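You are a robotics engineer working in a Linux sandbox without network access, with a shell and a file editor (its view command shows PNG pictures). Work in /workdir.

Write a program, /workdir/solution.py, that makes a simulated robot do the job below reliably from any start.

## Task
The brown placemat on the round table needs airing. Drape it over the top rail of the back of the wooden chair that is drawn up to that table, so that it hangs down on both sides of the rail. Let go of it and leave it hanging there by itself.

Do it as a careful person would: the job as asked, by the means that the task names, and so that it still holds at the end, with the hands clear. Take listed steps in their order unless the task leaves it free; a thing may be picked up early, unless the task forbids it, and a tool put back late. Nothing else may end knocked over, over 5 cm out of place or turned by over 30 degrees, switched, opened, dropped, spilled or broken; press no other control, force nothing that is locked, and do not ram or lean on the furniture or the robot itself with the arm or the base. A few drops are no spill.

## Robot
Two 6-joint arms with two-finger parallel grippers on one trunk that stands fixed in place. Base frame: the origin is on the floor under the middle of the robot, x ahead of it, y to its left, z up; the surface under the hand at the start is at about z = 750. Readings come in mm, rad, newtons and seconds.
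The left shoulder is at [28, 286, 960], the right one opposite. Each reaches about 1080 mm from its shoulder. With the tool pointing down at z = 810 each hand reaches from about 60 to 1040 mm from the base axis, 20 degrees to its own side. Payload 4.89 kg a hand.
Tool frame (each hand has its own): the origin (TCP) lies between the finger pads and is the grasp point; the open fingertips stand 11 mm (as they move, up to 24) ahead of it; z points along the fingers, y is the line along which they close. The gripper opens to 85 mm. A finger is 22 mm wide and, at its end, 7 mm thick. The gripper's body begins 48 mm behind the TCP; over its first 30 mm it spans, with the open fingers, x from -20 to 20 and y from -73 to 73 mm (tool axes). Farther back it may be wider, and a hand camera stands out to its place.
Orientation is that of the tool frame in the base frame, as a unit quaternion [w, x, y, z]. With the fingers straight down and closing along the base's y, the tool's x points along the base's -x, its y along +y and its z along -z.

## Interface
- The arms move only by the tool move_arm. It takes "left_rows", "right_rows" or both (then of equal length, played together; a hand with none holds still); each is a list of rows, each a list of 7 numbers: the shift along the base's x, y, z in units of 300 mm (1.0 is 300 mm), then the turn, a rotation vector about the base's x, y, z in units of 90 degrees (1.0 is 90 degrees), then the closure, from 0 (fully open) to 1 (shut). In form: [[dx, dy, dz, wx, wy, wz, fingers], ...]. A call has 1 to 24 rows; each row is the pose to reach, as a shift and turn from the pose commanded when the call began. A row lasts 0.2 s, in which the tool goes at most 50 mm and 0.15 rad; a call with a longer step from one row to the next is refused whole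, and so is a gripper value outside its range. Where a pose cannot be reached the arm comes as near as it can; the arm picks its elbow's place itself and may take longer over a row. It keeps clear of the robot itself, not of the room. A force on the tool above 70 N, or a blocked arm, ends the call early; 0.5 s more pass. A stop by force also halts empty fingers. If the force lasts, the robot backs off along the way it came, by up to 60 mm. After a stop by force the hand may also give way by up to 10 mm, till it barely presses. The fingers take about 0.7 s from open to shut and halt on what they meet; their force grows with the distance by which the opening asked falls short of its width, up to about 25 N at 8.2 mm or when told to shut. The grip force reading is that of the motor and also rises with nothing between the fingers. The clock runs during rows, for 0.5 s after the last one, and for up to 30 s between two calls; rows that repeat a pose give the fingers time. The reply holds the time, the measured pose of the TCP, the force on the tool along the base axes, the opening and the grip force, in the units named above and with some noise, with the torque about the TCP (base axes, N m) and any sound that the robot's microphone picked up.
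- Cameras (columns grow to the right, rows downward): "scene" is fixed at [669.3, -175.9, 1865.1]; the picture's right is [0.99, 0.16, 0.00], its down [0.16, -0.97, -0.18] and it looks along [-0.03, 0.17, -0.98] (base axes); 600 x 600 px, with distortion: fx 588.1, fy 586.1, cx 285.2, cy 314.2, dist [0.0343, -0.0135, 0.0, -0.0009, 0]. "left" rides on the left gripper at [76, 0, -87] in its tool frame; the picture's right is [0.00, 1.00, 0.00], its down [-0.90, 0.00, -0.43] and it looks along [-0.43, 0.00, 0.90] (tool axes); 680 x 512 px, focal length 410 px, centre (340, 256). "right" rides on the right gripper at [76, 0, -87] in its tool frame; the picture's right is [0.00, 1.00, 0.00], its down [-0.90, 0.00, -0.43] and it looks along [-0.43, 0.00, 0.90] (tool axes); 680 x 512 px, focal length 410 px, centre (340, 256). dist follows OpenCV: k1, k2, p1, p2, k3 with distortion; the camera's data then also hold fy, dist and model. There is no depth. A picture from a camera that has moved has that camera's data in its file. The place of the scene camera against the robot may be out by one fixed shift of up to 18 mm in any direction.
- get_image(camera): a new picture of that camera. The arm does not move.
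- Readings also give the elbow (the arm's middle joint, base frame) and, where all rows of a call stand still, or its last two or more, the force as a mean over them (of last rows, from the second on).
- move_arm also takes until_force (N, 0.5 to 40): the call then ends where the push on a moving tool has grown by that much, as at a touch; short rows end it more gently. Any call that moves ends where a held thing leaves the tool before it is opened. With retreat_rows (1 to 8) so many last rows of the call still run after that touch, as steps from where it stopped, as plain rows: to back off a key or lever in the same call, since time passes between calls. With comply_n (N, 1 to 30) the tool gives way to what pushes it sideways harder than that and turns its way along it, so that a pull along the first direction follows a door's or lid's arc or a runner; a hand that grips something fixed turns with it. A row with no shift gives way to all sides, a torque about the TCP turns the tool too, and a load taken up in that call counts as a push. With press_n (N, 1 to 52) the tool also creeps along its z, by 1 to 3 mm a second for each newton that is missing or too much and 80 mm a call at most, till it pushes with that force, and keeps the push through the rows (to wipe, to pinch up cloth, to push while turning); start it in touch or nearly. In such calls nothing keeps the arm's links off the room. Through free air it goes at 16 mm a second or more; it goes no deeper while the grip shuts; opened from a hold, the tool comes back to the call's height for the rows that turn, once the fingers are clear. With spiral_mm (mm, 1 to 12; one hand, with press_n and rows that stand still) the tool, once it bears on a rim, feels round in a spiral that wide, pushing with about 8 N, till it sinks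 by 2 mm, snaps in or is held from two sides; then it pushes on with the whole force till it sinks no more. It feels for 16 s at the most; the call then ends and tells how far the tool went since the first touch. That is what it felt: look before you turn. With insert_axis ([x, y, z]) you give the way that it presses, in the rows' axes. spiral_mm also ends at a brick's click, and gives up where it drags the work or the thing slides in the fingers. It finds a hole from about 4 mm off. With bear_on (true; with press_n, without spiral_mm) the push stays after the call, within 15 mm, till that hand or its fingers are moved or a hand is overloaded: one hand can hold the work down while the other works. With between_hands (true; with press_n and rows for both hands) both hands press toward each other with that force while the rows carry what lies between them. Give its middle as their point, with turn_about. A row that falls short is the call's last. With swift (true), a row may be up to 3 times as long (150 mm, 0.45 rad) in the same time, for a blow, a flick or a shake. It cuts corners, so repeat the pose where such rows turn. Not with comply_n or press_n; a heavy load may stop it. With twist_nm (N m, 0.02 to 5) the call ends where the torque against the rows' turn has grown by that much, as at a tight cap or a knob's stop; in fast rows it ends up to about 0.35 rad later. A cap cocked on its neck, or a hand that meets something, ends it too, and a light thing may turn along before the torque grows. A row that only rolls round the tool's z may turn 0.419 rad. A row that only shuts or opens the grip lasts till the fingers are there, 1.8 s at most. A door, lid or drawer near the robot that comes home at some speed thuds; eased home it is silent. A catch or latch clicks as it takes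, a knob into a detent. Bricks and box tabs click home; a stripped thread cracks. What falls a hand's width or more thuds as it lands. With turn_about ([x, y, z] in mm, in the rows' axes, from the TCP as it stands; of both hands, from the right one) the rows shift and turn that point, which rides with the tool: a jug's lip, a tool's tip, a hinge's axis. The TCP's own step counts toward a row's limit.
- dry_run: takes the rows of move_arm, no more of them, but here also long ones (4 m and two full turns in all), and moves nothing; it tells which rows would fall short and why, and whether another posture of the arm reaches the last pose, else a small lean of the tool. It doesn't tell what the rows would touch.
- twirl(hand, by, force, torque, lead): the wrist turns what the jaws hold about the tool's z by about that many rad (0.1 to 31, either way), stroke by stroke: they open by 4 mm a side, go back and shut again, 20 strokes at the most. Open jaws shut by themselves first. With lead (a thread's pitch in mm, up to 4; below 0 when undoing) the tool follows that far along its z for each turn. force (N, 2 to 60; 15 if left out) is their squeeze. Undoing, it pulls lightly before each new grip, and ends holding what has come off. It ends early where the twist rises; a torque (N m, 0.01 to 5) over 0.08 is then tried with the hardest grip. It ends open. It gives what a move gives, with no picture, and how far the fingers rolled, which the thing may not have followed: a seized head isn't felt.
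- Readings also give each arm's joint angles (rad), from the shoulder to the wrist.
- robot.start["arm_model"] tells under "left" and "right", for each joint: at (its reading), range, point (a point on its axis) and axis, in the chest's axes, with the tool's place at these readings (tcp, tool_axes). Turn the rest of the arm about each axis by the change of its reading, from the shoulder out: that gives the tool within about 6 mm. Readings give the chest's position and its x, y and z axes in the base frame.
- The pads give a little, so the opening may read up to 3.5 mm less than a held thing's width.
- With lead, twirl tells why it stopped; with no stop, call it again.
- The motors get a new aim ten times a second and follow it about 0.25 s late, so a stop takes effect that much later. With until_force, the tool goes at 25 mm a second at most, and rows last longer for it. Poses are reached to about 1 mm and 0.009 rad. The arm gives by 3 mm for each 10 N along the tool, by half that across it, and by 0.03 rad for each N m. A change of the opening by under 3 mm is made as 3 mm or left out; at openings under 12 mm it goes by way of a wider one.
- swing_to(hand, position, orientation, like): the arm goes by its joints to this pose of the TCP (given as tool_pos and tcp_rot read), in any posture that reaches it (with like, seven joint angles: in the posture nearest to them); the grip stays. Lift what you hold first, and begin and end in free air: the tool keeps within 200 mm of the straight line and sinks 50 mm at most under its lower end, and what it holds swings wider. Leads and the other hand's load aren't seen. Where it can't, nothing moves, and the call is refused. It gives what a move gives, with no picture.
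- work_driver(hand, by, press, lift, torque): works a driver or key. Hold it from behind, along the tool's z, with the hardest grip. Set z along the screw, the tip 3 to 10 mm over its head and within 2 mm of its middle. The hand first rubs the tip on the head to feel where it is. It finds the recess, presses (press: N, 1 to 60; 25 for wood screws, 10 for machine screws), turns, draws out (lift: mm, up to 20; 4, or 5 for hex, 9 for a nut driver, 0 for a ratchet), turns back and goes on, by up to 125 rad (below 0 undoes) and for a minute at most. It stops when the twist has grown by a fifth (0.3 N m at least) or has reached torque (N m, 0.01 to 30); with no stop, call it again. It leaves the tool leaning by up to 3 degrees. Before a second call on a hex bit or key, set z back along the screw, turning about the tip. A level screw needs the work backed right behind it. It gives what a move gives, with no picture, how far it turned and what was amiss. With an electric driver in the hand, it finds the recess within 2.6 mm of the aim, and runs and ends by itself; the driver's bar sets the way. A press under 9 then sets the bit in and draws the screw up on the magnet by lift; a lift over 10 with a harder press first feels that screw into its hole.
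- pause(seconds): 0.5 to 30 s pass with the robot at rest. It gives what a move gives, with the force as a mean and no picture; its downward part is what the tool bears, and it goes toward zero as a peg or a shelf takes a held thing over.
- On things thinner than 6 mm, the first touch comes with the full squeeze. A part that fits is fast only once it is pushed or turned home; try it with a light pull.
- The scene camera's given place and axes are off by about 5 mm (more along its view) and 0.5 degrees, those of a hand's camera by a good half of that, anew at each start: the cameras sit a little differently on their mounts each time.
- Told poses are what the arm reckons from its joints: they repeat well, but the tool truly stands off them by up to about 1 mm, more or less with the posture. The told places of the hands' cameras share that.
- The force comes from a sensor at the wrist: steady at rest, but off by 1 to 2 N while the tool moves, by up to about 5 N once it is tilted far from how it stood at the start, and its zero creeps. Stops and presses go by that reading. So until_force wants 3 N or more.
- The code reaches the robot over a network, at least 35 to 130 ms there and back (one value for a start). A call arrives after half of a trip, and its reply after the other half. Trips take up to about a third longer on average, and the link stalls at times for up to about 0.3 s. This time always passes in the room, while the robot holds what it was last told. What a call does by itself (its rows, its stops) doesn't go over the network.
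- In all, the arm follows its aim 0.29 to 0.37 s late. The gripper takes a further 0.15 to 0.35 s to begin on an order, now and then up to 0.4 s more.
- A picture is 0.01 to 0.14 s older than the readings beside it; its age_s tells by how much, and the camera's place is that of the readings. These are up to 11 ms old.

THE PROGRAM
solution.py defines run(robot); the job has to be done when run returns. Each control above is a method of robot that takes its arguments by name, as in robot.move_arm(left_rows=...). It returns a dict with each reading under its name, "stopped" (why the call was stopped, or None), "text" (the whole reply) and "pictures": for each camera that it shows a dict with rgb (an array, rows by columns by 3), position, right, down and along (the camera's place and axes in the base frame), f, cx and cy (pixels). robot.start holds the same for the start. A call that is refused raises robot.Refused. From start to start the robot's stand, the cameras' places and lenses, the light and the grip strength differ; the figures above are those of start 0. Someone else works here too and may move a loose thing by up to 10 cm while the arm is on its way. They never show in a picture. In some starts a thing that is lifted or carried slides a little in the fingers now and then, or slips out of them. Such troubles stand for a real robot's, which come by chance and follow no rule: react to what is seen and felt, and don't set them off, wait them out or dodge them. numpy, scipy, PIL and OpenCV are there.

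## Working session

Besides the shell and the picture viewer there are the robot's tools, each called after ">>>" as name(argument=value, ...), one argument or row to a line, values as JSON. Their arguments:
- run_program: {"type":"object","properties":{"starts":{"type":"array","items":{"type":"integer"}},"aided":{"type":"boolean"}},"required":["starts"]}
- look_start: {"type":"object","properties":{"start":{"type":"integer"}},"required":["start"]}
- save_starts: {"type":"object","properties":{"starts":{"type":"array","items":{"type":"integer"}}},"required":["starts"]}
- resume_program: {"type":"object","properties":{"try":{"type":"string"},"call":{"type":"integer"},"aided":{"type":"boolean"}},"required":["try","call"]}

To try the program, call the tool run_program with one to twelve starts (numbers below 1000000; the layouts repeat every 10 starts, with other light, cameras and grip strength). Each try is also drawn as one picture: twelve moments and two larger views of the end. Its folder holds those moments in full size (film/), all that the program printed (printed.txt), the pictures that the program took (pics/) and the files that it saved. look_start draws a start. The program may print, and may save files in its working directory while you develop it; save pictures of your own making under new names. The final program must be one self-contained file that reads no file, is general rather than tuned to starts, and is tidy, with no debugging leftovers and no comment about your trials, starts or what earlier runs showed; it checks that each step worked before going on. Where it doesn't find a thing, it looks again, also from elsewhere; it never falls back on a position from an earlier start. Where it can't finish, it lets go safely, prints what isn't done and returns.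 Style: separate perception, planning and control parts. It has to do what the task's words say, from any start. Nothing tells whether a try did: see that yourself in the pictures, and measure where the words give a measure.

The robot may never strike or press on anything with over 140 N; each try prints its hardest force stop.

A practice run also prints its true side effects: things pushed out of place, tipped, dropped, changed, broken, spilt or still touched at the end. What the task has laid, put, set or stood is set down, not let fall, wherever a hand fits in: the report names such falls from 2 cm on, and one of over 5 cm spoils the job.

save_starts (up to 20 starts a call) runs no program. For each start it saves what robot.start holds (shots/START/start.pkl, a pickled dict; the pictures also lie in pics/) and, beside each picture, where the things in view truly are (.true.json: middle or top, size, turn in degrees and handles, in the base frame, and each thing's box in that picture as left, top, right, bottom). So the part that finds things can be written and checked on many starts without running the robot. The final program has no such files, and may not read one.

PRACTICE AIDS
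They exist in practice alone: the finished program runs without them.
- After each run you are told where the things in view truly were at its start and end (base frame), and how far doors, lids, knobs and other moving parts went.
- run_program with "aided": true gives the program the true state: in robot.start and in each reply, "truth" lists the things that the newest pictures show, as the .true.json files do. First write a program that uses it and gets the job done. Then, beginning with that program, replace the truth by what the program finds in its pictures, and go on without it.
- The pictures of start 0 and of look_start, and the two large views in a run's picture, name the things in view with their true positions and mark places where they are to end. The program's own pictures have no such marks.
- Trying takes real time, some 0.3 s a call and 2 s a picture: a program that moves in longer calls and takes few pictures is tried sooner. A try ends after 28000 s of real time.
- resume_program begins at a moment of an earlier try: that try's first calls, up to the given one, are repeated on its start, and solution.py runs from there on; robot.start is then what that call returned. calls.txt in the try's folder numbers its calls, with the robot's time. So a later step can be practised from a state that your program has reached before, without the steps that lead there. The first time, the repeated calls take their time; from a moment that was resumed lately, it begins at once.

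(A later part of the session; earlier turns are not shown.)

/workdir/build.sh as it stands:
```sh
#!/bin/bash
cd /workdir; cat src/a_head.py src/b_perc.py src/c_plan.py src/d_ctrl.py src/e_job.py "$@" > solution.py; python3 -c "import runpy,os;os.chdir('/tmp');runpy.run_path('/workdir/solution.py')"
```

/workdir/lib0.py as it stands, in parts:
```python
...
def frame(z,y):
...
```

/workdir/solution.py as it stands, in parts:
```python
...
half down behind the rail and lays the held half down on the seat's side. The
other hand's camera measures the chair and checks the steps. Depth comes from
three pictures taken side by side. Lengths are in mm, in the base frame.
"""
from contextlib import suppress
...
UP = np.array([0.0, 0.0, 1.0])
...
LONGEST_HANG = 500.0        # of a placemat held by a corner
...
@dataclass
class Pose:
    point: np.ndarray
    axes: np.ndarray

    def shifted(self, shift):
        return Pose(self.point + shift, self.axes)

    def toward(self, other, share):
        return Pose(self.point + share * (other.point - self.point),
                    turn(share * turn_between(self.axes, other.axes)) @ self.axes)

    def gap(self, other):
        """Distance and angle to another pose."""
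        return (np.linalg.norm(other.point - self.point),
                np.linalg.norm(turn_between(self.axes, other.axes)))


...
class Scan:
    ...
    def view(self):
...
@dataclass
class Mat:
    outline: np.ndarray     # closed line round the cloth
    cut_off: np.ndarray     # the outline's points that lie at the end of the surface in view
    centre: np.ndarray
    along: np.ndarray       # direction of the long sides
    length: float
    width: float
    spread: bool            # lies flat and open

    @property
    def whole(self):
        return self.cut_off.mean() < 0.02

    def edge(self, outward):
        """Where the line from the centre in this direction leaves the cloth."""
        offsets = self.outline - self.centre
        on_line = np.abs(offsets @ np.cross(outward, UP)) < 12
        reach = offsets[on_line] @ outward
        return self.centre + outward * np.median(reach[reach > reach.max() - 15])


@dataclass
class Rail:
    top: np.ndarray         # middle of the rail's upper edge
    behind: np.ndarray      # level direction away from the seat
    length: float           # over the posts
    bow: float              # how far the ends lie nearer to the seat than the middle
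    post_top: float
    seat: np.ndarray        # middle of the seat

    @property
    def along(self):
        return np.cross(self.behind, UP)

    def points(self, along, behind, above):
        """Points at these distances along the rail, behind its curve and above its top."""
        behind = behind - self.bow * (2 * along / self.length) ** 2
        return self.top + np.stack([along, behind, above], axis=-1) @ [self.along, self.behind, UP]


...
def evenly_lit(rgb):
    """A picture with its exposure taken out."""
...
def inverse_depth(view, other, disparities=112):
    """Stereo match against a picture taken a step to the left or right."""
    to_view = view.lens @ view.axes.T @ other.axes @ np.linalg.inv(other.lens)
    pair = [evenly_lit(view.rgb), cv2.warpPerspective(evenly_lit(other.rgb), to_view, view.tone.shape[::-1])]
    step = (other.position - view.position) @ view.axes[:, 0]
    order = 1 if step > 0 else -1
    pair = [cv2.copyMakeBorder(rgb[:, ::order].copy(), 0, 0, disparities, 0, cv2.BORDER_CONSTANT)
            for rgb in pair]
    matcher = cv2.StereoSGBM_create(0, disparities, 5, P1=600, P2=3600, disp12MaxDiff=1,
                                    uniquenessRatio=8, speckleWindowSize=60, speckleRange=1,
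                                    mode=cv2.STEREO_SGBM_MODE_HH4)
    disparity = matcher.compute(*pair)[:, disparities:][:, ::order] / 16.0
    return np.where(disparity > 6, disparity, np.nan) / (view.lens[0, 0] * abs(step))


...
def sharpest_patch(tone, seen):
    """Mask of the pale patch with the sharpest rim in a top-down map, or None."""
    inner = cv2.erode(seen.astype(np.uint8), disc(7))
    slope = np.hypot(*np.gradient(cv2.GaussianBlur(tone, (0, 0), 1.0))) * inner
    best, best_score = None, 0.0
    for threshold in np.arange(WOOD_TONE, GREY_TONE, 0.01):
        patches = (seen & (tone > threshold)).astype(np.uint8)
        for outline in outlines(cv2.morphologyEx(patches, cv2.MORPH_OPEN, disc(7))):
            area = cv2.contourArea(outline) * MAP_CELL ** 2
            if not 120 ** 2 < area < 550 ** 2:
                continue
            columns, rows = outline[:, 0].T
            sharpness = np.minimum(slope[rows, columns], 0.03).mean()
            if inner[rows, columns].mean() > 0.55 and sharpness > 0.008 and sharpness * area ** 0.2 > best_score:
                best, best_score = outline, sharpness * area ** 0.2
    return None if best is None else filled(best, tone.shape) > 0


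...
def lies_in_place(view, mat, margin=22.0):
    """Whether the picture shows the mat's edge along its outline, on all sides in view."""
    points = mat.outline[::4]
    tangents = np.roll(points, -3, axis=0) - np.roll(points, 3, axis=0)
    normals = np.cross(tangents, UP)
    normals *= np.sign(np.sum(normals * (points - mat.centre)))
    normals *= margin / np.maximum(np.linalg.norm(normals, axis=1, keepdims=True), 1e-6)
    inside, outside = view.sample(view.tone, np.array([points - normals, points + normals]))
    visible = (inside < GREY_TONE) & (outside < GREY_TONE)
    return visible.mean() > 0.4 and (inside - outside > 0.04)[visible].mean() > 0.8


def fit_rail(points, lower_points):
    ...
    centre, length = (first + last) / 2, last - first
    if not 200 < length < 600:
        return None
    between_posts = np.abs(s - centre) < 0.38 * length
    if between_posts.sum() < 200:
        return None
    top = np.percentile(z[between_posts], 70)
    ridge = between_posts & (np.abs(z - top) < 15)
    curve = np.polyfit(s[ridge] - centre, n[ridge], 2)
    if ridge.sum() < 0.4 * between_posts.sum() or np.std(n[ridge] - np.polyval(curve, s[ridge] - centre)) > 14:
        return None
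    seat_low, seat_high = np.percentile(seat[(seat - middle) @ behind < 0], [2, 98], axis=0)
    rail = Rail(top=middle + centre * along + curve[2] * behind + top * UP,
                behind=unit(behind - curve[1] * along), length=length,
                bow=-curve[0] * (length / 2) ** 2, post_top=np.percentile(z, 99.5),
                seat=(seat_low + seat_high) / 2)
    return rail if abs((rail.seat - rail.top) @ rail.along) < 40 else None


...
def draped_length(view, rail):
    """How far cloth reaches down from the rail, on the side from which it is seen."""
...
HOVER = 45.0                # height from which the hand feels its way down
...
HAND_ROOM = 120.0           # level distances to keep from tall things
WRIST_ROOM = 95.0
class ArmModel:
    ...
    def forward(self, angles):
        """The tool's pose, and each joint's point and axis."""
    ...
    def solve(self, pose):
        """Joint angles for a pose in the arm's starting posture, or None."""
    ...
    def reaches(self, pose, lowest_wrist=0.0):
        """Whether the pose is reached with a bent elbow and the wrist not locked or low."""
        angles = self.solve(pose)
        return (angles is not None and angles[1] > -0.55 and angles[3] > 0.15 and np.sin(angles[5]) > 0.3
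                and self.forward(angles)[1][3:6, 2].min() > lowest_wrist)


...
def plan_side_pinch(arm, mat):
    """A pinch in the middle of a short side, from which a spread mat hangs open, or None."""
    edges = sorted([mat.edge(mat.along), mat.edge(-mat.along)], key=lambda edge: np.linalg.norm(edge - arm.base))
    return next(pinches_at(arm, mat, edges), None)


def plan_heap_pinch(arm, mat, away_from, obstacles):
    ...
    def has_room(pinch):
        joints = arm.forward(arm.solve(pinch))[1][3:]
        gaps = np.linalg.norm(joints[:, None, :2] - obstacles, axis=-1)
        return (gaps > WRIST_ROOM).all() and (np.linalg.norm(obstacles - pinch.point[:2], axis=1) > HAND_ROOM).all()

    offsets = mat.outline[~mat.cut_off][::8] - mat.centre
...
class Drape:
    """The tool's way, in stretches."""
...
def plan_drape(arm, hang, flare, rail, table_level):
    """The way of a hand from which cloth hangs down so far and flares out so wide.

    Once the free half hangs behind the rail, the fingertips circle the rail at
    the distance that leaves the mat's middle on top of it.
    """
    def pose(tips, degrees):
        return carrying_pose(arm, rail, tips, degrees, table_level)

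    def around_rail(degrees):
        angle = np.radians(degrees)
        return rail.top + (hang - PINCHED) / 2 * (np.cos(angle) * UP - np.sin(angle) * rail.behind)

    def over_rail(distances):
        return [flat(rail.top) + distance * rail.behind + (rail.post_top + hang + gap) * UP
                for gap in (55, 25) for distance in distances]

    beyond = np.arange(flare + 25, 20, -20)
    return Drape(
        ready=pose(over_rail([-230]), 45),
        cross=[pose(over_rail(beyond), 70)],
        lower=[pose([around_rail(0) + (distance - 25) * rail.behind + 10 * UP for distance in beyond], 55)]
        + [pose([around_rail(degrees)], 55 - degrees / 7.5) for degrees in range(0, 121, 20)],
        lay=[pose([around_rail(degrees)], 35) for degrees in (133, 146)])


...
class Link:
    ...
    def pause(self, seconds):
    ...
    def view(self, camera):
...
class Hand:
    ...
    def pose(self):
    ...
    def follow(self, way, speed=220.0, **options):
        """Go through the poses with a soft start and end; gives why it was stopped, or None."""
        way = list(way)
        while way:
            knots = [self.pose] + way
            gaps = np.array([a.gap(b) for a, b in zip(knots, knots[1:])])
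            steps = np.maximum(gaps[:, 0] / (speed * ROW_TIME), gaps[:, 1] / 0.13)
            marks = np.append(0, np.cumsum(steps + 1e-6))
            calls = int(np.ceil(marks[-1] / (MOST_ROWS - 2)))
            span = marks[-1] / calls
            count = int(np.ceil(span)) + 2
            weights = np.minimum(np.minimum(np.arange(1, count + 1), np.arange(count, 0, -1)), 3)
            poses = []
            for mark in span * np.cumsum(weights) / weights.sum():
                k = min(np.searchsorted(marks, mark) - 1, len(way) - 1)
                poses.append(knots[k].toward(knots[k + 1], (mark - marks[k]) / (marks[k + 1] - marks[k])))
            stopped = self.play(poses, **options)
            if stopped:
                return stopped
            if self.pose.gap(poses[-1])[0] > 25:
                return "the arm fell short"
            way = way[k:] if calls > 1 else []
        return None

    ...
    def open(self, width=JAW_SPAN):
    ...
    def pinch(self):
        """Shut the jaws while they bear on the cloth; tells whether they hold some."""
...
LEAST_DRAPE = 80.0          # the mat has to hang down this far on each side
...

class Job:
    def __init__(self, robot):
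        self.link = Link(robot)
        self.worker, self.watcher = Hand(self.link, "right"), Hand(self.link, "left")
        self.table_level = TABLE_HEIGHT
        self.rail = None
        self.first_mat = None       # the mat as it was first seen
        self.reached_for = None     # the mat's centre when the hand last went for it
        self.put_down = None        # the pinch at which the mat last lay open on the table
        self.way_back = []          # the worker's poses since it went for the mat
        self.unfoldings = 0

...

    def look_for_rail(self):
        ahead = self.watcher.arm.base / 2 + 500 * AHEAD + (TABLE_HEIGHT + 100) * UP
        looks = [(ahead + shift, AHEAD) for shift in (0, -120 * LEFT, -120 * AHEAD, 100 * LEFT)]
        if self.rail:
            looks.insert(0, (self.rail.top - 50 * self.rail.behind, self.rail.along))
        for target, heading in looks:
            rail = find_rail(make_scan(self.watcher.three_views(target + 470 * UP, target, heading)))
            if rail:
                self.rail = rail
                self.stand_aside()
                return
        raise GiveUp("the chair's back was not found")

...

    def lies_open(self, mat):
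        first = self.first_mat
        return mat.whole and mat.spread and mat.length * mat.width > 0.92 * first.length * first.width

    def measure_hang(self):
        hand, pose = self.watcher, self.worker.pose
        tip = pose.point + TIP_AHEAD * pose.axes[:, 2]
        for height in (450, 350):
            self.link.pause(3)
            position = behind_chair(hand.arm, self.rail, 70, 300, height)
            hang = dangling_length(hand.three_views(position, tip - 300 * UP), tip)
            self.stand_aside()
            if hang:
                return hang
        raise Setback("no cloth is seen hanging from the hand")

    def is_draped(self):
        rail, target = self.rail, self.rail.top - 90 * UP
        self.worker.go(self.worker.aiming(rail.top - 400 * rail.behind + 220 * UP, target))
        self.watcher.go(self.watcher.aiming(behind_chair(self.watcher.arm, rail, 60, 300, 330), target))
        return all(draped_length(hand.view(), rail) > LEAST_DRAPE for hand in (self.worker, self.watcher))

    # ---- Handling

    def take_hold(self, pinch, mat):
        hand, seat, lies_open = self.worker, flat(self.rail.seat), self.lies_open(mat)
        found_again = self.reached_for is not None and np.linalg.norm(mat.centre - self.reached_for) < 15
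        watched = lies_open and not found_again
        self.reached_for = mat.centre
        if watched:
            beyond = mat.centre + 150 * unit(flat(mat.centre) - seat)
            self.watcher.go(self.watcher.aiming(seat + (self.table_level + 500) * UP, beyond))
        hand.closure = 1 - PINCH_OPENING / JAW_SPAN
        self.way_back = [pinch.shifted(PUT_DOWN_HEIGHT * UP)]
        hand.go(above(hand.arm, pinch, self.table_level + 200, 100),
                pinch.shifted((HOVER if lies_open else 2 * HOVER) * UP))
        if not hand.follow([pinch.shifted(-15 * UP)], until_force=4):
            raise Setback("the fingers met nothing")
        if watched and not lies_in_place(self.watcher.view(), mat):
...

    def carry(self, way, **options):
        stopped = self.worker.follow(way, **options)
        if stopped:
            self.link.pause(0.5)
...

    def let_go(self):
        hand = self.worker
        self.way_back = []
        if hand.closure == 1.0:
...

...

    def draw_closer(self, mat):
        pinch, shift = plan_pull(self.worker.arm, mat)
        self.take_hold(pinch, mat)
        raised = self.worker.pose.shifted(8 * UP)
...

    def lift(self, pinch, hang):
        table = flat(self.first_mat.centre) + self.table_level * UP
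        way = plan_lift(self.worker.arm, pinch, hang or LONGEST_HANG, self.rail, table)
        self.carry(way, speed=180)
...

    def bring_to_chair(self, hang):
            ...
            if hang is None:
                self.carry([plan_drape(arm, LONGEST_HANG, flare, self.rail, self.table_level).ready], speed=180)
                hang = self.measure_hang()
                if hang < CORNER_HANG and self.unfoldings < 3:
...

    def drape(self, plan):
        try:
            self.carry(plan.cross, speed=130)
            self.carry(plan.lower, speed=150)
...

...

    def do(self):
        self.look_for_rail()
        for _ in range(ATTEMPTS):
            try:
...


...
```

```bash
cd /workdir && python3 - <<'EOF'
def edit(name, pairs):
    p=f'src/{name}.py'; s=open(p).read()
    for a,b in pairs:
        assert s.count(a)==1,(name,a,s.count(a))
        s=s.replace(a,b)
    open(p,'w').write(s)

edit('a_head',[
("""other hand's camera measures the chair and checks the steps. Depth comes from
three pictures taken side by side. Lengths are in mm, in the base frame.
""","""other hand's camera measures the chair and checks the steps. If a step fails,
the mat is looked for anew and taken up from where it lies. Depth comes from
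three pictures taken side by side. Lengths are in mm, in the base frame.
"""),
('class Pose:\n','class Pose:\n    """A point with axes (as columns)."""\n'),
])
edit('b_perc',[
('class Mat:\n','class Mat:\n    """The placemat as it lies on a level surface."""\n'),
('class Rail:\n','class Rail:\n    """The top rail of the chair\'s back."""\n'),
("""    pair = [evenly_lit(view.rgb), cv2.warpPerspective(evenly_lit(other.rgb), to_view, view.tone.shape[::-1])]
""","""    pair = [evenly_lit(view.rgb),
            cv2.warpPerspective(evenly_lit(other.rgb), to_view, view.tone.shape[::-1])]
"""),
("""            if inner[rows, columns].mean() > 0.55 and sharpness > 0.008 and sharpness * area ** 0.2 > best_score:
                best, best_score = outline, sharpness * area ** 0.2
""","""            score = sharpness * area ** 0.2
            if inner[rows, columns].mean() > 0.55 and sharpness > 0.008 and score > best_score:
                best, best_score = outline, score
"""),
("""    if ridge.sum() < 0.4 * between_posts.sum() or np.std(n[ridge] - np.polyval(curve, s[ridge] - centre)) > 14:
        return None
""","""    if np.std(n[ridge] - np.polyval(curve, s[ridge] - centre)) > 14:
        return None
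"""),
("""    curve = np.polyfit(s[ridge] - centre, n[ridge], 2)
""","""    if ridge.sum() < 0.4 * between_posts.sum():
        return None
    curve = np.polyfit(s[ridge] - centre, n[ridge], 2)
"""),
("(inside - outside > 0.04)[visible].mean() > 0.8\n","(inside - outside > 0.04)[visible].mean() > 0.85\n"),
])
edit('c_plan',[
("""        return (angles is not None and angles[1] > -0.55 and angles[3] > 0.15 and np.sin(angles[5]) > 0.3
                and self.forward(angles)[1][3:6, 2].min() > lowest_wrist)
""","""        if angles is None:
            return False
        clear_of_trunk, elbow_bent = angles[1] > -0.55, angles[3] > 0.15
        wrist_free = np.sin(angles[5]) > 0.3 and self.forward(angles)[1][3:6, 2].min() > lowest_wrist
        return clear_of_trunk and elbow_bent and wrist_free
"""),
('"""Whether the pose is reached with a bent elbow and the wrist not locked or low."""','"""Whether the pose is reached in an easy posture, with the wrist above a height."""'),
("""    edges = sorted([mat.edge(mat.along), mat.edge(-mat.along)], key=lambda edge: np.linalg.norm(edge - arm.base))
""","""    edges = [mat.edge(mat.along), mat.edge(-mat.along)]
    edges.sort(key=lambda edge: np.linalg.norm(edge - arm.base))
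"""),
("""        joints = arm.forward(arm.solve(pinch))[1][3:]
        gaps = np.linalg.norm(joints[:, None, :2] - obstacles, axis=-1)
        return (gaps > WRIST_ROOM).all() and (np.linalg.norm(obstacles - pinch.point[:2], axis=1) > HAND_ROOM).all()
""","""        wrist = arm.forward(arm.solve(pinch.shifted(HOVER * UP)))[1][3:]
        wrist_gaps = np.linalg.norm(wrist[:, None, :2] - obstacles, axis=-1)
        hand_gaps = np.linalg.norm(pinch.point[:2] - obstacles, axis=-1)
        return (wrist_gaps > WRIST_ROOM).all() and (hand_gaps > HAND_ROOM).all()
"""),
("""    return Drape(
""","""    just_behind = [around_rail(0) + (distance - 25) * rail.behind + 10 * UP for distance in beyond]
    circling = [pose([around_rail(degrees)], 55 - degrees / 7.5) for degrees in range(0, 121, 20)]
    return Drape(
"""),
("""        lower=[pose([around_rail(0) + (distance - 25) * rail.behind + 10 * UP for distance in beyond], 55)]
        + [pose([around_rail(degrees)], 55 - degrees / 7.5) for degrees in range(0, 121, 20)],
""","""        lower=[pose(just_behind, 55)] + circling,
"""),
])
edit('d_ctrl',[
("""                poses.append(knots[k].toward(knots[k + 1], (mark - marks[k]) / (marks[k + 1] - marks[k])))
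""","""                share = (mark - marks[k]) / (marks[k + 1] - marks[k])
                poses.append(knots[k].toward(knots[k + 1], share))
"""),
])
edit('e_job',[
('class Job:\n','class Job:\n    """The steps of the job: the worker hand handles the mat, the watcher hand looks on."""\n\n'),
("    def look_for_rail(self):\n",'    def look_for_rail(self):\n        """Measure the chair from above, from further places if it is not found."""\n'),
("    def lies_open(self, mat):\n",'    def lies_open(self, mat):\n        """Whether the mat lies spread out and at its full size."""\n'),
("    def measure_hang(self):\n",'    def measure_hang(self):\n        """How far the mat hangs down from the worker\'s fingertips."""\n'),
("            self.link.pause(3)\n","            self.link.pause(3)      # for the cloth's sway to die down\n"),
("    def is_draped(self):\n",'    def is_draped(self):\n        """Look at the chair\'s back from the front and from behind."""\n'),
("""        return all(draped_length(hand.view(), rail) > LEAST_DRAPE for hand in (self.worker, self.watcher))
""","""        return min(draped_length(hand.view(), rail) for hand in (self.worker, self.watcher)) > LEAST_DRAPE
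""".replace("return min(draped_length(hand.view(), rail) for hand in (self.worker, self.watcher)) > LEAST_DRAPE",
 "lengths = [draped_length(hand.view(), rail) for hand in (self.worker, self.watcher)]\n        return min(lengths) > LEAST_DRAPE")),
("    def take_hold(self, pinch, mat):\n",'    def take_hold(self, pinch, mat):\n        """Feel down to the surface, see that the mat is still there, and pinch it."""\n'),
("""        found_again = self.reached_for is not None and np.linalg.norm(mat.centre - self.reached_for) < 15
""","""        found_again = (self.reached_for is not None
                       and np.linalg.norm(mat.centre - self.reached_for) < 15)
"""),
("    def carry(self, way, **options):\n",'    def carry(self, way, **options):\n        """Move with the mat, and see that it is still held."""\n'),
("    def let_go(self):\n",'    def let_go(self):\n        """Open the jaws and draw the hand back and up."""\n'),
("    def draw_closer(self, mat):\n",'    def draw_closer(self, mat):\n        """Slide a mat whose short sides are out of reach toward the arm."""\n'),
("    def lift(self, pinch, hang):\n",'    def lift(self, pinch, hang):\n        """Raise the mat till it hangs free."""\n'),
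("""                self.carry([plan_drape(arm, LONGEST_HANG, flare, self.rail, self.table_level).ready], speed=180)
""","""                ample = plan_drape(arm, LONGEST_HANG, flare, self.rail, self.table_level)
                self.carry([ample.ready], speed=180)
"""),
("    def drape(self, plan):\n",'    def drape(self, plan):\n        """Lay the mat over the rail, let go of it and see that it hangs there."""\n'),
("    def do(self):\n",'    def do(self):\n        """Do the job, starting over after each setback."""\n'),
])
EOF
./build.sh && awk 'length>104{print FILENAME":"FNR": "$0}' solution.py; diff -r src_v2 src | grep -c '^[<>]'; grep -n -i -E "start [0-9]|trial|debug|earlier run|open\(|pickle|truth|print" solution.py; python3 t_all.py 009 014 2>&1 | tail -8
```

```text
71
654:    def open(self, width=JAW_SPAN):
762:    def lies_open(self, mat):
792:        hand, seat, lies_open = self.worker, flat(self.rail.seat), self.lies_open(mat)
828:            hand.open(42)
897:        if self.lies_open(mat):
922:                print(f"Starting over: {setback}.")
932:        print("The placemat hangs over the chair's top rail.")
934:        print(f"Not done: the placemat is not draped over the rail, since {reason}.")
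time 0.18337082862854004
```

```bash
cd /workdir && cat fault.sh src/z_fault.py; tail -60 runs/013_start10/solution.py | grep -n "FAULTS *=" ; grep -h "FAULTS *=" runs/013_start1*/solution.py | sort | uniq -c; for d in runs/013_start1*; do echo $d; cat $d/printed.txt | head -12; done
```

```text
#!/bin/bash
cd /workdir; sed "s/FAULTLIST/$1/" src/z_fault.py > /tmp/zf.py; ./build.sh src/z_dev.py /tmp/zf.py


# ---- fault injection, development only
import os as _os
_FAULTS = FAULTLIST
_run = run
def run(robot):
    global find_mat, rail_unmoved
    seed = int(abs(robot.start["pictures"]["scene"]["position"][0]) * 10)
    fault = _FAULTS[int(np.abs(np.array([6693, 7337, 3351, 9165, 3716, 9573, 9573, 1542, 3860, 10277, 8065, 9190, 6547, 9588, 9352, 5815, 7867, 8542, 9073, 10135]) - seed).argmin()) % len(_FAULTS)]
    print("fault", fault); note("fault", fault, _os.getcwd())
    kind = fault[0]
    if kind == "drop":
        _carry, count = Job.carry, [0]
        def carry(self, way, **o):
            count[0] += 1
            if count[0] == fault[1]:
                h = self.worker
                knots = [h.pose] + list(way); x = fault[2] * len(way); k = min(int(x), len(way) - 1)
                h.follow(list(way[:k]) + [knots[k].toward(knots[k + 1], x - k)], speed=180)
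                h.open(30); h.closure = 1.0; h.play([h.pose] * 5)
                note("dropped at", h.pose.point)
                if not h.holds:
                    raise Setback("the placemat slipped out of the fingers")
            return _carry(self, way, **o)
        Job.carry = carry
    if kind == "stale":
        _find, count = find_mat, [0]
        def find_mat(*a):
            m = _find(*a); count[0] += 1
            if count[0] == 1:
                m.centre = m.centre + [*fault[1], 0]; m.outline = m.outline + [*fault[1], 0]
            return m
    if kind == "chair":
        _un, count = rail_unmoved, [0]
        def rail_unmoved(*a):
            count[0] += 1
            return _un(*a) and count[0] > 1
    if kind == "drag":
        job = Job(robot); job.look_for_rail(); mat, _ = job.look_for_mat(); job.first_mat = mat
        d = np.array([*fault[1], 0.0])
        p = next(pinches_at(job.worker.arm, mat, [mat.edge(unit(d))]), None) or plan_side_pinch(job.worker.arm, mat)
        job.take_hold(p, mat); r = job.worker.pose.shifted(8 * UP); job.worker.follow([r, r.shifted(d)], speed=100); job.let_go(); job.stand_aside()
        job.first_mat = job.touched = None
        try:
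            job.do()
        except GiveUp as e:
            print("Not done", e)
        return
    if kind == "giveup":
        _carry, count = Job.carry, [0]
        def carry(self, way, **o):
            count[0] += 1
            if count[0] == fault[1]:
                raise GiveUp("test")
            return _carry(self, way, **o)
        Job.carry = carry
    _run(robot)


_drape = Job.drape
def _watched_drape(self, plan):
    if self.unfoldings or getattr(self, "_heap", False):
        self.carry(plan.cross, speed=130); note("STAGE"); self.watcher.view()
        self.carry(plan.lower[:2], speed=150); note("STAGE"); self.watcher.view()
        self.carry(plan.lower[2:6], speed=150); note("STAGE"); self.watcher.view()
        self.carry(plan.lower[6:], speed=150); self.carry(plan.lay, until_force=6); note("STAGE"); self.watcher.view()
        self.let_go(); note("STAGE"); self.watcher.view()
        if not self.is_draped():
            raise Setback("not draped")
    else:
        _drape(self, plan)
Job.drape = _watched_drape
_mh = Job.measure_hang
def _mh2(self):
    self._heap = True
    return _mh(self)
Job.measure_hang = _mh2
     10 _FAULTS = [("drop",1,0.7),("drop",1,0.85),("drop",1,1.0),("drop",2,0.7),("drop",2,1.0),("drop",2,1.0),("drag",(70,-30)),("drop",2,0.85),("drag",(20,100)),("drop",1,0.93)]
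runs/013_start10
fault ('drop', 1, 0.7)
Starting over: the placemat slipped out of the fingers.
The placemat hangs over the chair's top rail.
runs/013_start11
fault ('drop', 1, 0.85)
Starting over: the placemat slipped out of the fingers.
Starting over: the fingers shut on nothing.
Starting over: the placemat hangs doubled up.
Starting over: the placemat hangs doubled up.
Starting over: the placemat hangs doubled up.
The placemat hangs over the chair's top rail.
runs/013_start12
fault ('drop', 1, 1.0)
Starting over: the placemat slipped out of the fingers.
The placemat hangs over the chair's top rail.
runs/013_start13
fault ('drop', 2, 0.7)
Starting over: the placemat slipped out of the fingers.
Starting over: the placemat hangs doubled up.
Starting over: the placemat hangs doubled up.
The placemat hangs over the chair's top rail.
runs/013_start14
fault ('drop', 2, 1.0)
Starting over: the placemat slipped out of the fingers.
Starting over: the placemat hangs doubled up.
Starting over: the placemat hangs doubled up.
Starting over: the placemat hangs doubled up.
The placemat hangs over the chair's top rail.
runs/013_start15
fault ('drop', 2, 1.0)
Starting over: the placemat slipped out of the fingers.
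The placemat hangs over the chair's top rail.
runs/013_start16
fault ('drag', (70, -30))
runs/013_start17
fault ('drop', 2, 0.85)
Starting over: the placemat slipped out of the fingers.
Starting over: the placemat hangs doubled up.
Starting over: the placemat hangs doubled up.
Starting over: the placemat hangs doubled up.
The placemat hangs over the chair's top rail.
runs/013_start18
fault ('drag', (20, 100))
runs/013_start19
fault ('drop', 1, 0.93)
Starting over: the placemat slipped out of the fingers.
Starting over: the placemat hangs doubled up.
Starting over: the placemat hangs doubled up.
Starting over: the placemat hangs doubled up.
The placemat hangs over the chair's top rail.
```

```bash
cd /workdir && python3 - <<'EOF'
s=open('src/z_fault.py').read()
s=s[:s.index('_drape = Job.drape')].replace('job.first_mat = job.touched = None','job.first_mat = job.reached_for = None')
open('src/z_fault.py','w').write(s)
EOF
./fault.sh '[("drop",1,0.6),("drop",1,0.8),("stale",(60,50)),("drop",2,0.5),("drop",2,0.9),("drop",1,0.4),("drag",(60,-60)),("giveup",2),("stale",(-30,-70)),("drop",2,0.2)]' && python3 sheet.py 4 400 $(for k in 10 11 12 13 14 15 17 19; do ls runs/013_start$k/film/11_*; done)
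```

```text
(no output)
```

View /workdir/viz/s.jpg

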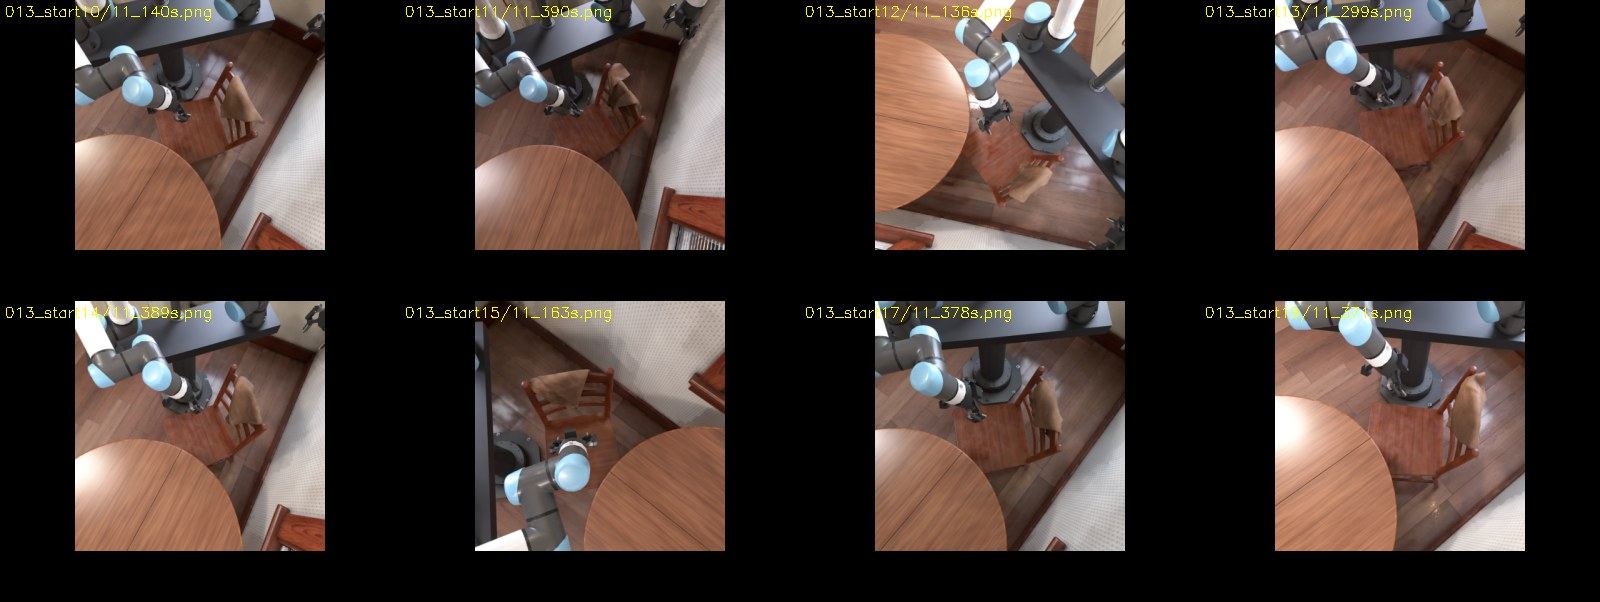

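>>> run_program(
  starts=[0,1,2,3,4,5,6,7,8,9],
  aided=true,
)

```text
start 0: the program ran to its end; ended at 124 s after 64 calls; force stops 0; side effects: none; picture: runs/015_start0/film.png
truly, at the start (base frame, mm): placemat middle [1011.0, -373.0, 752.0], its own corners [[788.0, -558.0, 753.0], [1091.0, -645.0, 755.0], [1222.0, -201.0, 756.0], [919.0, -114.0, 752.0]], 100% lying open
truly, at the end (base frame, mm): placemat middle [547.0, 252.0, 747.0], its own corners [[395.0, 181.0, 611.0], [699.0, 215.0, 613.0], [692.0, 276.0, 659.0], [395.0, 285.0, 657.0]], 19% lying open
fault ('drop', 1, 0.6)
Starting over: the placemat slipped out of the fingers.
The placemat hangs over the chair's top rail.

start 1: the program ran to its end; ended at 217 s after 110 calls; force stops 0; side effects: none; picture: runs/015_start1/film.png
truly, at the start (base frame, mm): placemat middle [1011.0, -445.0, 752.0], its own corners [[787.0, -629.0, 753.0], [1091.0, -716.0, 755.0], [1221.0, -272.0, 756.0], [919.0, -185.0, 752.0]], 100% lying open
truly, at the end (base frame, mm): placemat middle [551.0, 182.0, 764.0], its own corners [[608.0, 191.0, 758.0], [508.0, 271.0, 626.0], [739.0, 130.0, 733.0], [490.0, 110.0, 642.0]], 20% lying open
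fault ('drop', 1, 0.8)
Starting over: the placemat slipped out of the fingers.
Starting over: the placemat hangs doubled up.
The placemat hangs over the chair's top rail.

start 2: the program ran to its end; ended at 100 s after 52 calls; force stops 0; side effects: none; picture: runs/015_start2/film.png
truly, at the start (base frame, mm): placemat middle [975.0, -409.0, 752.0], its own corners [[752.0, -594.0, 753.0], [1055.0, -680.0, 755.0], [1186.0, -237.0, 756.0], [883.0, -150.0, 752.0]], 100% lying open
truly, at the end (base frame, mm): placemat middle [516.0, 218.0, 749.0], its own corners [[376.0, 151.0, 622.0], [675.0, 170.0, 640.0], [652.0, 266.0, 638.0], [354.0, 248.0, 645.0]], 20% lying open
fault ('stale', (60, 50))
Starting over: the placemat is no longer where it was seen.
The placemat hangs over the chair's top rail.

start 3: the program ran to its end; ended at 152 s after 81 calls; force stops 0; side effects: none; picture: runs/015_start3/film.png
truly, at the start (base frame, mm): placemat middle [1011.0, -373.0, 752.0], its own corners [[788.0, -558.0, 753.0], [1091.0, -645.0, 755.0], [1222.0, -201.0, 756.0], [919.0, -114.0, 752.0]], 100% lying open
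truly, at the end (base frame, mm): placemat middle [564.0, 254.0, 768.0], its own corners [[550.0, 247.0, 787.0], [611.0, 169.0, 646.0], [503.0, 267.0, 724.0], [551.0, 313.0, 616.0]], 19% lying open
fault ('drop', 2, 0.5)
Starting over: the placemat slipped out of the fingers.
The placemat hangs over the chair's top rail.

start 4: the program ran to its end; ended at 309 s after 160 calls; force stops 0; side effects: none; picture: runs/015_start4/film.png
truly, at the start (base frame, mm): placemat middle [1011.0, -445.0, 752.0], its own corners [[787.0, -629.0, 753.0], [1091.0, -716.0, 755.0], [1221.0, -272.0, 756.0], [919.0, -185.0, 752.0]], 100% lying open
truly, at the end (base frame, mm): placemat middle [538.0, 179.0, 752.0], its own corners [[540.0, 268.0, 669.0], [604.0, 248.0, 746.0], [570.0, 143.0, 563.0], [676.0, 142.0, 680.0]], 18% lying open
fault ('drop', 2, 0.9)
Starting over: the placemat slipped out of the fingers.
Starting over: the placemat hangs doubled up.
Starting over: the placemat hangs doubled up.
The placemat hangs over the chair's top rail.

start 5: the program ran to its end; ended at 119 s after 58 calls; force stops 0; side effects: none; picture: runs/015_start5/film.png
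truly, at the start (base frame, mm): placemat middle [975.0, -409.0, 752.0], its own corners [[752.0, -594.0, 753.0], [1055.0, -680.0, 755.0], [1186.0, -237.0, 756.0], [883.0, -150.0, 752.0]], 100% lying open
truly, at the end (base frame, mm): placemat middle [511.0, 217.0, 747.0], its own corners [[366.0, 147.0, 606.0], [672.0, 172.0, 621.0], [650.0, 264.0, 657.0], [353.0, 245.0, 658.0]], 19% lying open
fault ('drop', 1, 0.4)
Starting over: the placemat slipped out of the fingers.
The placemat hangs over the chair's top rail.

start 6: the program ran to its end; ended at 118 s after 58 calls; force stops 0; side effects: none; picture: runs/015_start6/film.png
truly, at the start (base frame, mm): placemat middle [1011.0, -374.0, 752.0], its own corners [[787.0, -558.0, 753.0], [1091.0, -645.0, 755.0], [1221.0, -202.0, 756.0], [919.0, -114.0, 752.0]], 100% lying open
truly, at the end (base frame, mm): placemat middle [550.0, 253.0, 747.0], its own corners [[404.0, 185.0, 605.0], [709.0, 203.0, 620.0], [691.0, 280.0, 657.0], [393.0, 286.0, 661.0]], 20% lying open
fault ('drop', 1, 0.4)
Starting over: the placemat slipped out of the fingers.
The placemat hangs over the chair's top rail.

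start 7: the program ran to its end; ended at 57 s after 31 calls; force stops 0; side effects: placemat left is still touched; picture: runs/015_start7/film.png
truly, at the start (base frame, mm): placemat middle [1011.0, -445.0, 752.0], its own corners [[787.0, -629.0, 753.0], [1091.0, -716.0, 755.0], [1221.0, -272.0, 756.0], [919.0, -185.0, 752.0]], 100% lying open
truly, at the end (base frame, mm): placemat middle [893.0, -475.0, 757.0], its own corners [[884.0, -599.0, 752.0], [1108.0, -647.0, 753.0], [949.0, -215.0, 755.0], [659.0, -337.0, 752.0]], 92% lying open
fault ('giveup', 2)
Not done: the placemat is not draped over the rail, since test.

start 8: the program ran to its end; ended at 98 s after 52 calls; force stops 0; side effects: none; picture: runs/015_start8/film.png
truly, at the start (base frame, mm): placemat middle [976.0, -409.0, 752.0], its own corners [[752.0, -593.0, 753.0], [1056.0, -680.0, 755.0], [1186.0, -237.0, 756.0], [883.0, -149.0, 752.0]], 100% lying open
truly, at the end (base frame, mm): placemat middle [451.0, 207.0, 764.0], its own corners [[292.0, 160.0, 644.0], [597.0, 197.0, 622.0], [574.0, 237.0, 646.0], [272.0, 191.0, 708.0]], 20% lying open
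fault ('stale', (-30, -70))
Starting over: the placemat is no longer where it was seen.
The placemat hangs over the chair's top rail.

start 9: the program ran to its end; ended at 229 s after 120 calls; force stops 0; side effects: none; picture: runs/015_start9/film.png
truly, at the start (base frame, mm): placemat middle [1011.0, -374.0, 752.0], its own corners [[787.0, -558.0, 753.0], [1091.0, -645.0, 755.0], [1221.0, -202.0, 756.0], [919.0, -114.0, 752.0]], 100% lying open
truly, at the end (base frame, mm): placemat middle [544.0, 247.0, 756.0], its own corners [[333.0, 201.0, 673.0], [596.0, 192.0, 551.0], [526.0, 292.0, 806.0], [541.0, 334.0, 674.0]], 21% lying open
fault ('drop', 2, 0.2)
Starting over: the placemat slipped out of the fingers.
Starting over: the placemat hangs doubled up.
The placemat hangs over the chair's top rail.
```

```bash
cd /workdir && cut -c1-230 runs/015_start8/log.txt | grep -v "left [0-9]"; echo; tail -22 runs/015_start7/log.txt | cut -c1-260
```

```text
fault ('stale', (-30, -70)) /workdir/runs/015_start8
   view 1 left [([976.0, -409.0, 752.0], [[752.0, -593.0, 753.0], [1056.0, -680.0, 755.0], [1186.0, -237.0, 756.0], [883.0, -149.0, 752.0]])]
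   view 2 left [([976.0, -409.0, 752.0], [[752.0, -593.0, 753.0], [1056.0, -680.0, 755.0], [1186.0, -237.0, 756.0], [883.0, -149.0, 752.0]])]
   view 3 left [([976.0, -409.0, 752.0], [[752.0, -593.0, 753.0], [1056.0, -680.0, 755.0], [1186.0, -237.0, 756.0], [883.0, -149.0, 752.0]])]
find_rail [508.2 232.7 850. ] behind [-5.8 99.8  0. ] len 365 bow 33 post 876 seat [518.  -36.8 439.5]
   11.5 right 9 [733.0, -314.4, 1279.5] F [0.1, 0.3, 0.6] w 85.2 q [-0.047, 0.37, 0.0, 0.836, 1.41, 1.559, -0.047]  
   view 4 right [([976.0, -409.0, 752.0], [[752.0, -593.0, 753.0], [1056.0, -680.0, 755.0], [1186.0, -237.0, 756.0], [883.0, -149.0, 752.0]])]
   13.2 right 5 [732.8, -419.4, 1280.7] F [0.1, 0.6, 0.9] w 85.2 q [-0.216, 0.346, 0.0, 0.866, 1.412, 1.522, -0.213]  
   view 5 right [([976.0, -409.0, 752.0], [[752.0, -593.0, 753.0], [1056.0, -680.0, 755.0], [1186.0, -237.0, 756.0], [883.0, -149.0, 752.0]])]
   15.0 right 5 [733.9, -525.9, 1280.3] F [0.2, 0.6, 1.0] w 85.2 q [-0.38, 0.372, 0.0, 0.829, 1.396, 1.494, -0.368]  
   view 6 right [([976.0, -409.0, 752.0], [[752.0, -593.0, 753.0], [1056.0, -680.0, 755.0], [1186.0, -237.0, 756.0], [883.0, -149.0, 752.0]])]
find_level 746.2
find_mat [ 976.9 -410.4  746.2] 466x324 along [29.9 95.4  0. ] whole True spread True
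plan_side_pinch [ 887.7 -669.4  746.2] z [   0.   -0. -100.] y [29.9 95.4  0. ]
   23.5 right 15 [887.3, -668.6, 791.2] F [-0.2, -0.1, 0.2] w 72.4 q [-0.449, 1.105, 0.0, 0.771, 1.876, 1.571, -0.145]  
   25.5 right 4 [887.5, -669.4, 765.2] F [0.0, -0.1, 1.0] w 72.4 q [-0.449, 1.133, 0.0, 0.784, 1.918, 1.571, -0.147] stopped in row 3 (right hand): the force on the tool changed by as much as was asked; the commanded pose now lies
   view 7 left [([976.0, -409.0, 752.0], [[752.0, -593.0, 753.0], [1056.0, -680.0, 755.0], [1186.0, -237.0, 756.0], [883.0, -149.0, 752.0]])]
lies_in_place False
   27.2 right 5 [887.9, -669.5, 894.7] F [-0.2, -0.2, -0.3] w 72.0 q [-0.449, 1.028, 0.0, 0.651, 1.681, 1.571, -0.147]  
   34.3 right 12 [733.7, -525.4, 1276.1] F [0.3, -0.3, 0.4] w 85.2 q [-0.379, 0.372, 0.0, 0.84, 1.4, 1.497, -0.367]  
   view 8 right [([976.0, -409.0, 752.0], [[752.0, -593.0, 753.0], [1056.0, -680.0, 755.0], [1186.0, -237.0, 756.0], [883.0, -149.0, 752.0]])]
   36.0 right 5 [732.8, -419.7, 1276.6] F [0.2, 0.2, 0.9] w 85.2 q [-0.216, 0.337, 0.0, 0.892, 1.435, 1.524, -0.213]  
   view 9 right [([976.0, -409.0, 752.0], [[752.0, -593.0, 753.0], [1056.0, -680.0, 755.0], [1186.0, -237.0, 756.0], [883.0, -149.0, 752.0]])]
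   37.6 right 5 [733.2, -314.1, 1277.0] F [0.2, -0.2, 0.7] w 85.2 q [-0.045, 0.365, 0.0, 0.853, 1.429, 1.559, -0.045]  
   view 10 right [([976.0, -409.0, 752.0], [[752.0, -593.0, 753.0], [1056.0, -680.0, 755.0], [1186.0, -237.0, 756.0], [883.0, -149.0, 752.0]])]
find_level 742.6
find_mat [ 979.  -410.5  742.6] 467x325 along [29.5 95.5  0. ] whole True spread True
plan_side_pinch [ 920.5 -599.9  742.6] z [   0.   -0. -100.] y [29.5 95.5  0. ]
   46.9 right 17 [921.0, -600.3, 787.2] F [-0.1, -0.2, 0.4] w 72.4 q [-0.36, 1.168, 0.0, 0.653, 1.815, 1.573, -0.063]  
   48.7 right 4 [920.9, -599.5, 767.3] F [-0.3, -0.5, 1.9] w 72.4 q [-0.36, 1.185, 0.0, 0.67, 1.852, 1.571, -0.063] stopped in row 2 (right hand): the force on the tool changed by as much as was asked; the commanded pose now lies 
   view 11 left [([976.0, -409.0, 752.0], [[752.0, -593.0, 753.0], [1056.0, -680.0, 755.0], [1186.0, -237.0, 756.0], [883.0, -149.0, 752.0]])]
lies_in_place True
   53.0 right 5 [922.1, -598.9, 775.8] F [1.4, 1.3, 7.9] w 8.4 q [-0.36, 1.18, 0.0, 0.661, 1.84, 1.566, -0.063]  
   61.2 right 18 [731.9, -269.7, 1161.6] F [-1.0, 0.3, -0.8] w 8.4 q [-0.126, 0.429, 0.0, 1.03, 1.377, 1.15, -0.195]  
   view 12 left [([738.0, -264.0, 960.0], [[673.0, -329.0, 1035.0], [771.0, -335.0, 1047.0], [882.0, -341.0, 757.0], [625.0, -163.0, 751.0]])]
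   view 13 left [([738.0, -265.0, 960.0], [[675.0, -329.0, 1034.0], [772.0, -335.0, 1047.0], [881.0, -341.0, 757.0], [625.0, -163.0, 751.0]])]
   view 14 left [([738.0, -265.0, 960.0], [[673.0, -329.0, 1035.0], [770.0, -335.0, 1046.0], [881.0, -342.0, 757.0], [625.0, -163.0, 751.0]])]
find_rail [448.7 223.4 851.2] behind [-15.3  98.8   0. ] len 483 bow 46 post 877 seat [518.4 -37.6 443.3]
   view 15 left [([739.0, -265.0, 959.0], [[688.0, -332.0, 1033.0], [772.0, -335.0, 1046.0], [881.0, -342.0, 757.0], [625.0, -163.0, 751.0]])]
   74.6 right 14 [486.9, -20.7, 1352.4] F [-1.5, 0.1, -1.6] w 8.0 q [0.201, 0.051, 0.0, 1.173, 1.269, 0.782, 0.059]  
   view 16 left [([484.0, -2.0, 1151.0], [[482.0, -77.0, 1219.0], [523.0, -67.0, 1226.0], [626.0, 17.0, 937.0], [321.0, 24.0, 944.0]])]
rail_unmoved True
   78.1 right 14 [441.4, 265.4, 1343.3] F [-1.6, 0.5, -2.3] w 8.0 q [0.62, 0.363, 0.0, 1.23, 2.484, 0.581, 0.979]  
   81.5 right 14 [452.5, 200.3, 1033.8] F [-2.0, 0.7, -1.8] w 8.0 q [0.562, 0.424, 0.0, 1.752, 2.688, 0.719, 0.642]  
   84.9 right 14 [473.4, 63.4, 784.9] F [-1.9, 0.7, 0.1] w 8.4 q [0.4, 0.644, 0.0, 2.026, 2.868, 0.901, 0.314]  
   88.6 right 4 [465.8, 115.9, 730.0] F [-1.2, 0.4, 0.1] w 8.4 q [0.518, 0.794, 0.0, 1.904, 2.943, 1.0, 0.436]  
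   90.5 right 3 [465.8, 116.0, 730.0] F [-1.3, 0.0, -0.2] w 42.4 q [0.518, 0.794, 0.0, 1.904, 2.943, 1.0, 0.436]  
   92.3 right 6 [477.3, 41.6, 872.8] F [-1.2, 0.2, -0.4] w 42.4 q [0.389, 0.414, 0.0, 2.005, 2.58, 0.979, 0.288]  
   95.9 right 15 [493.0, -65.1, 1027.1] F [-1.1, 0.1, -0.2] w 85.2 q [0.236, 0.075, 0.0, 1.876, 1.99, 1.101, -1.482]  
   view 17 right [([451.0, 207.0, 764.0], [[292.0, 160.0, 644.0], [597.0, 197.0, 622.0], [574.0, 237.0, 646.0], [272.0, 191.0, 708.0]])]
draped_length 234.9
   view 18 left [([451.0, 207.0, 764.0], [[292.0, 160.0, 644.0], [597.0, 197.0, 622.0], [574.0, 237.0, 646.0], [272.0, 191.0, 708.0]])]
draped_length 270.0

find_mat [1014.4 -445.1  746. ] 467x325 along [29.4 95.6  0. ] whole True spread True
plan_side_pinch [ 956.  -634.6  746. ] z [   0.   -0. -100.] y [29.4 95.6  0. ]
   20.0 left 17 [638.4, -150.3, 1210.4] F [0.6, -1.5, -1.5] w 85.3 q [0.602, 0.496, 0.0, 0.981, 1.998, 1.536, -0.056]  
   23.6 right 15 [956.0, -634.0, 791.5] F [-0.1, -0.1, 0.5] w 72.4 q [-0.38, 1.395, 0.0, 0.18, 1.578, 1.571, -0.089]  
   25.6 right 4 [955.6, -634.5, 767.9] F [-0.4, -0.1, 1.4] w 72.4 q [-0.382, 1.401, 0.0, 0.227, 1.63, 1.569, -0.089] stopped in row 3 (right hand): the force on the tool changed by as much as was asked; the commanded pose now lies on the row's line, as far alo
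   view 7 left [([1011.0, -445.0, 752.0], [[787.0, -629.0, 753.0], [1091.0, -716.0, 755.0], [1221.0, -272.0, 756.0], [919.0, -185.0, 752.0]])]
lies_in_place True
   29.7 right 5 [956.1, -634.1, 776.7] F [1.0, 1.9, 6.6] w 8.4 q [-0.382, 1.391, 0.0, 0.229, 1.627, 1.567, -0.086]  
   33.8 left 17 [425.8, 433.9, 1274.5] F [0.5, -1.4, -0.5] w 85.3 q [-0.546, -0.333, 0.0, 1.506, 1.162, 1.386, -1.641]  
   38.4 right 19 [784.1, -274.0, 1166.0] F [0.5, -0.6, -0.9] w 8.1 q [-0.124, 0.586, 0.0, 0.778, 1.281, 1.143, -0.19]  
   41.4 left 12 [581.1, 208.7, 1204.7] F [-0.1, 0.6, 1.0] w 85.3 q [0.113, 0.443, 0.0, 0.812, 0.81, 1.501, 0.138]  
   view 8 left [([790.0, -267.0, 962.0], [[739.0, -337.0, 1038.0], [818.0, -337.0, 1047.0], [941.0, -299.0, 754.0], [668.0, -186.0, 751.0]])]
   43.0 left 4 [583.2, 144.1, 1206.0] F [0.2, 0.8, 0.7] w 85.3 q [0.209, 0.524, 0.0, 0.688, 0.777, 1.459, 0.232]  
   view 9 left [([790.0, -267.0, 962.0], [[737.0, -336.0, 1038.0], [818.0, -337.0, 1047.0], [940.0, -299.0, 754.0], [668.0, -186.0, 751.0]])]
   44.5 left 4 [586.7, 77.5, 1205.3] F [0.3, 0.9, 0.7] w 85.3 q [0.304, 0.646, 0.0, 0.492, 0.717, 1.422, 0.319]  
   view 10 left [([790.0, -267.0, 962.0], [[731.0, -335.0, 1039.0], [818.0, -337.0, 1046.0], [940.0, -299.0, 754.0], [668.0, -186.0, 751.0]])]
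find_rail [548.3 192.1 843.5] behind [-4.4 99.9  0. ] len 360 bow 27 post 872 seat [555.5 -73.  438.7]
   48.4 left 12 [425.0, 434.8, 1272.3] F [0.6, -1.2, -0.2] w 85.3 q [-0.552, -0.335, 0.0, 1.511, 1.161, 1.382, -1.653]  
   view 11 left [([790.0, -267.0, 962.0], [[739.0, -338.0, 1038.0], [815.0, -336.0, 1046.0], [940.0, -298.0, 753.0], [668.0, -186.0, 751.0]])]
   53.3 right 21 [955.7, -634.7, 776.9] F [-0.3, 1.2, 2.5] w 8.4 q [-0.38, 1.428, 0.0, 0.148, 1.571, 1.573, -0.08]  
   55.2 right 3 [956.0, -634.7, 775.9] F [0.0, 0.1, 0.2] w 42.4 q [-0.38, 1.426, 0.0, 0.15, 1.573, 1.573, -0.08]  
   56.5 right 5 [954.2, -634.5, 829.8] F [-0.2, 0.1, -0.2] w 42.4 q [-0.382, 1.424, 0.0, 0.019, 1.447, 1.573, -0.082]  
```

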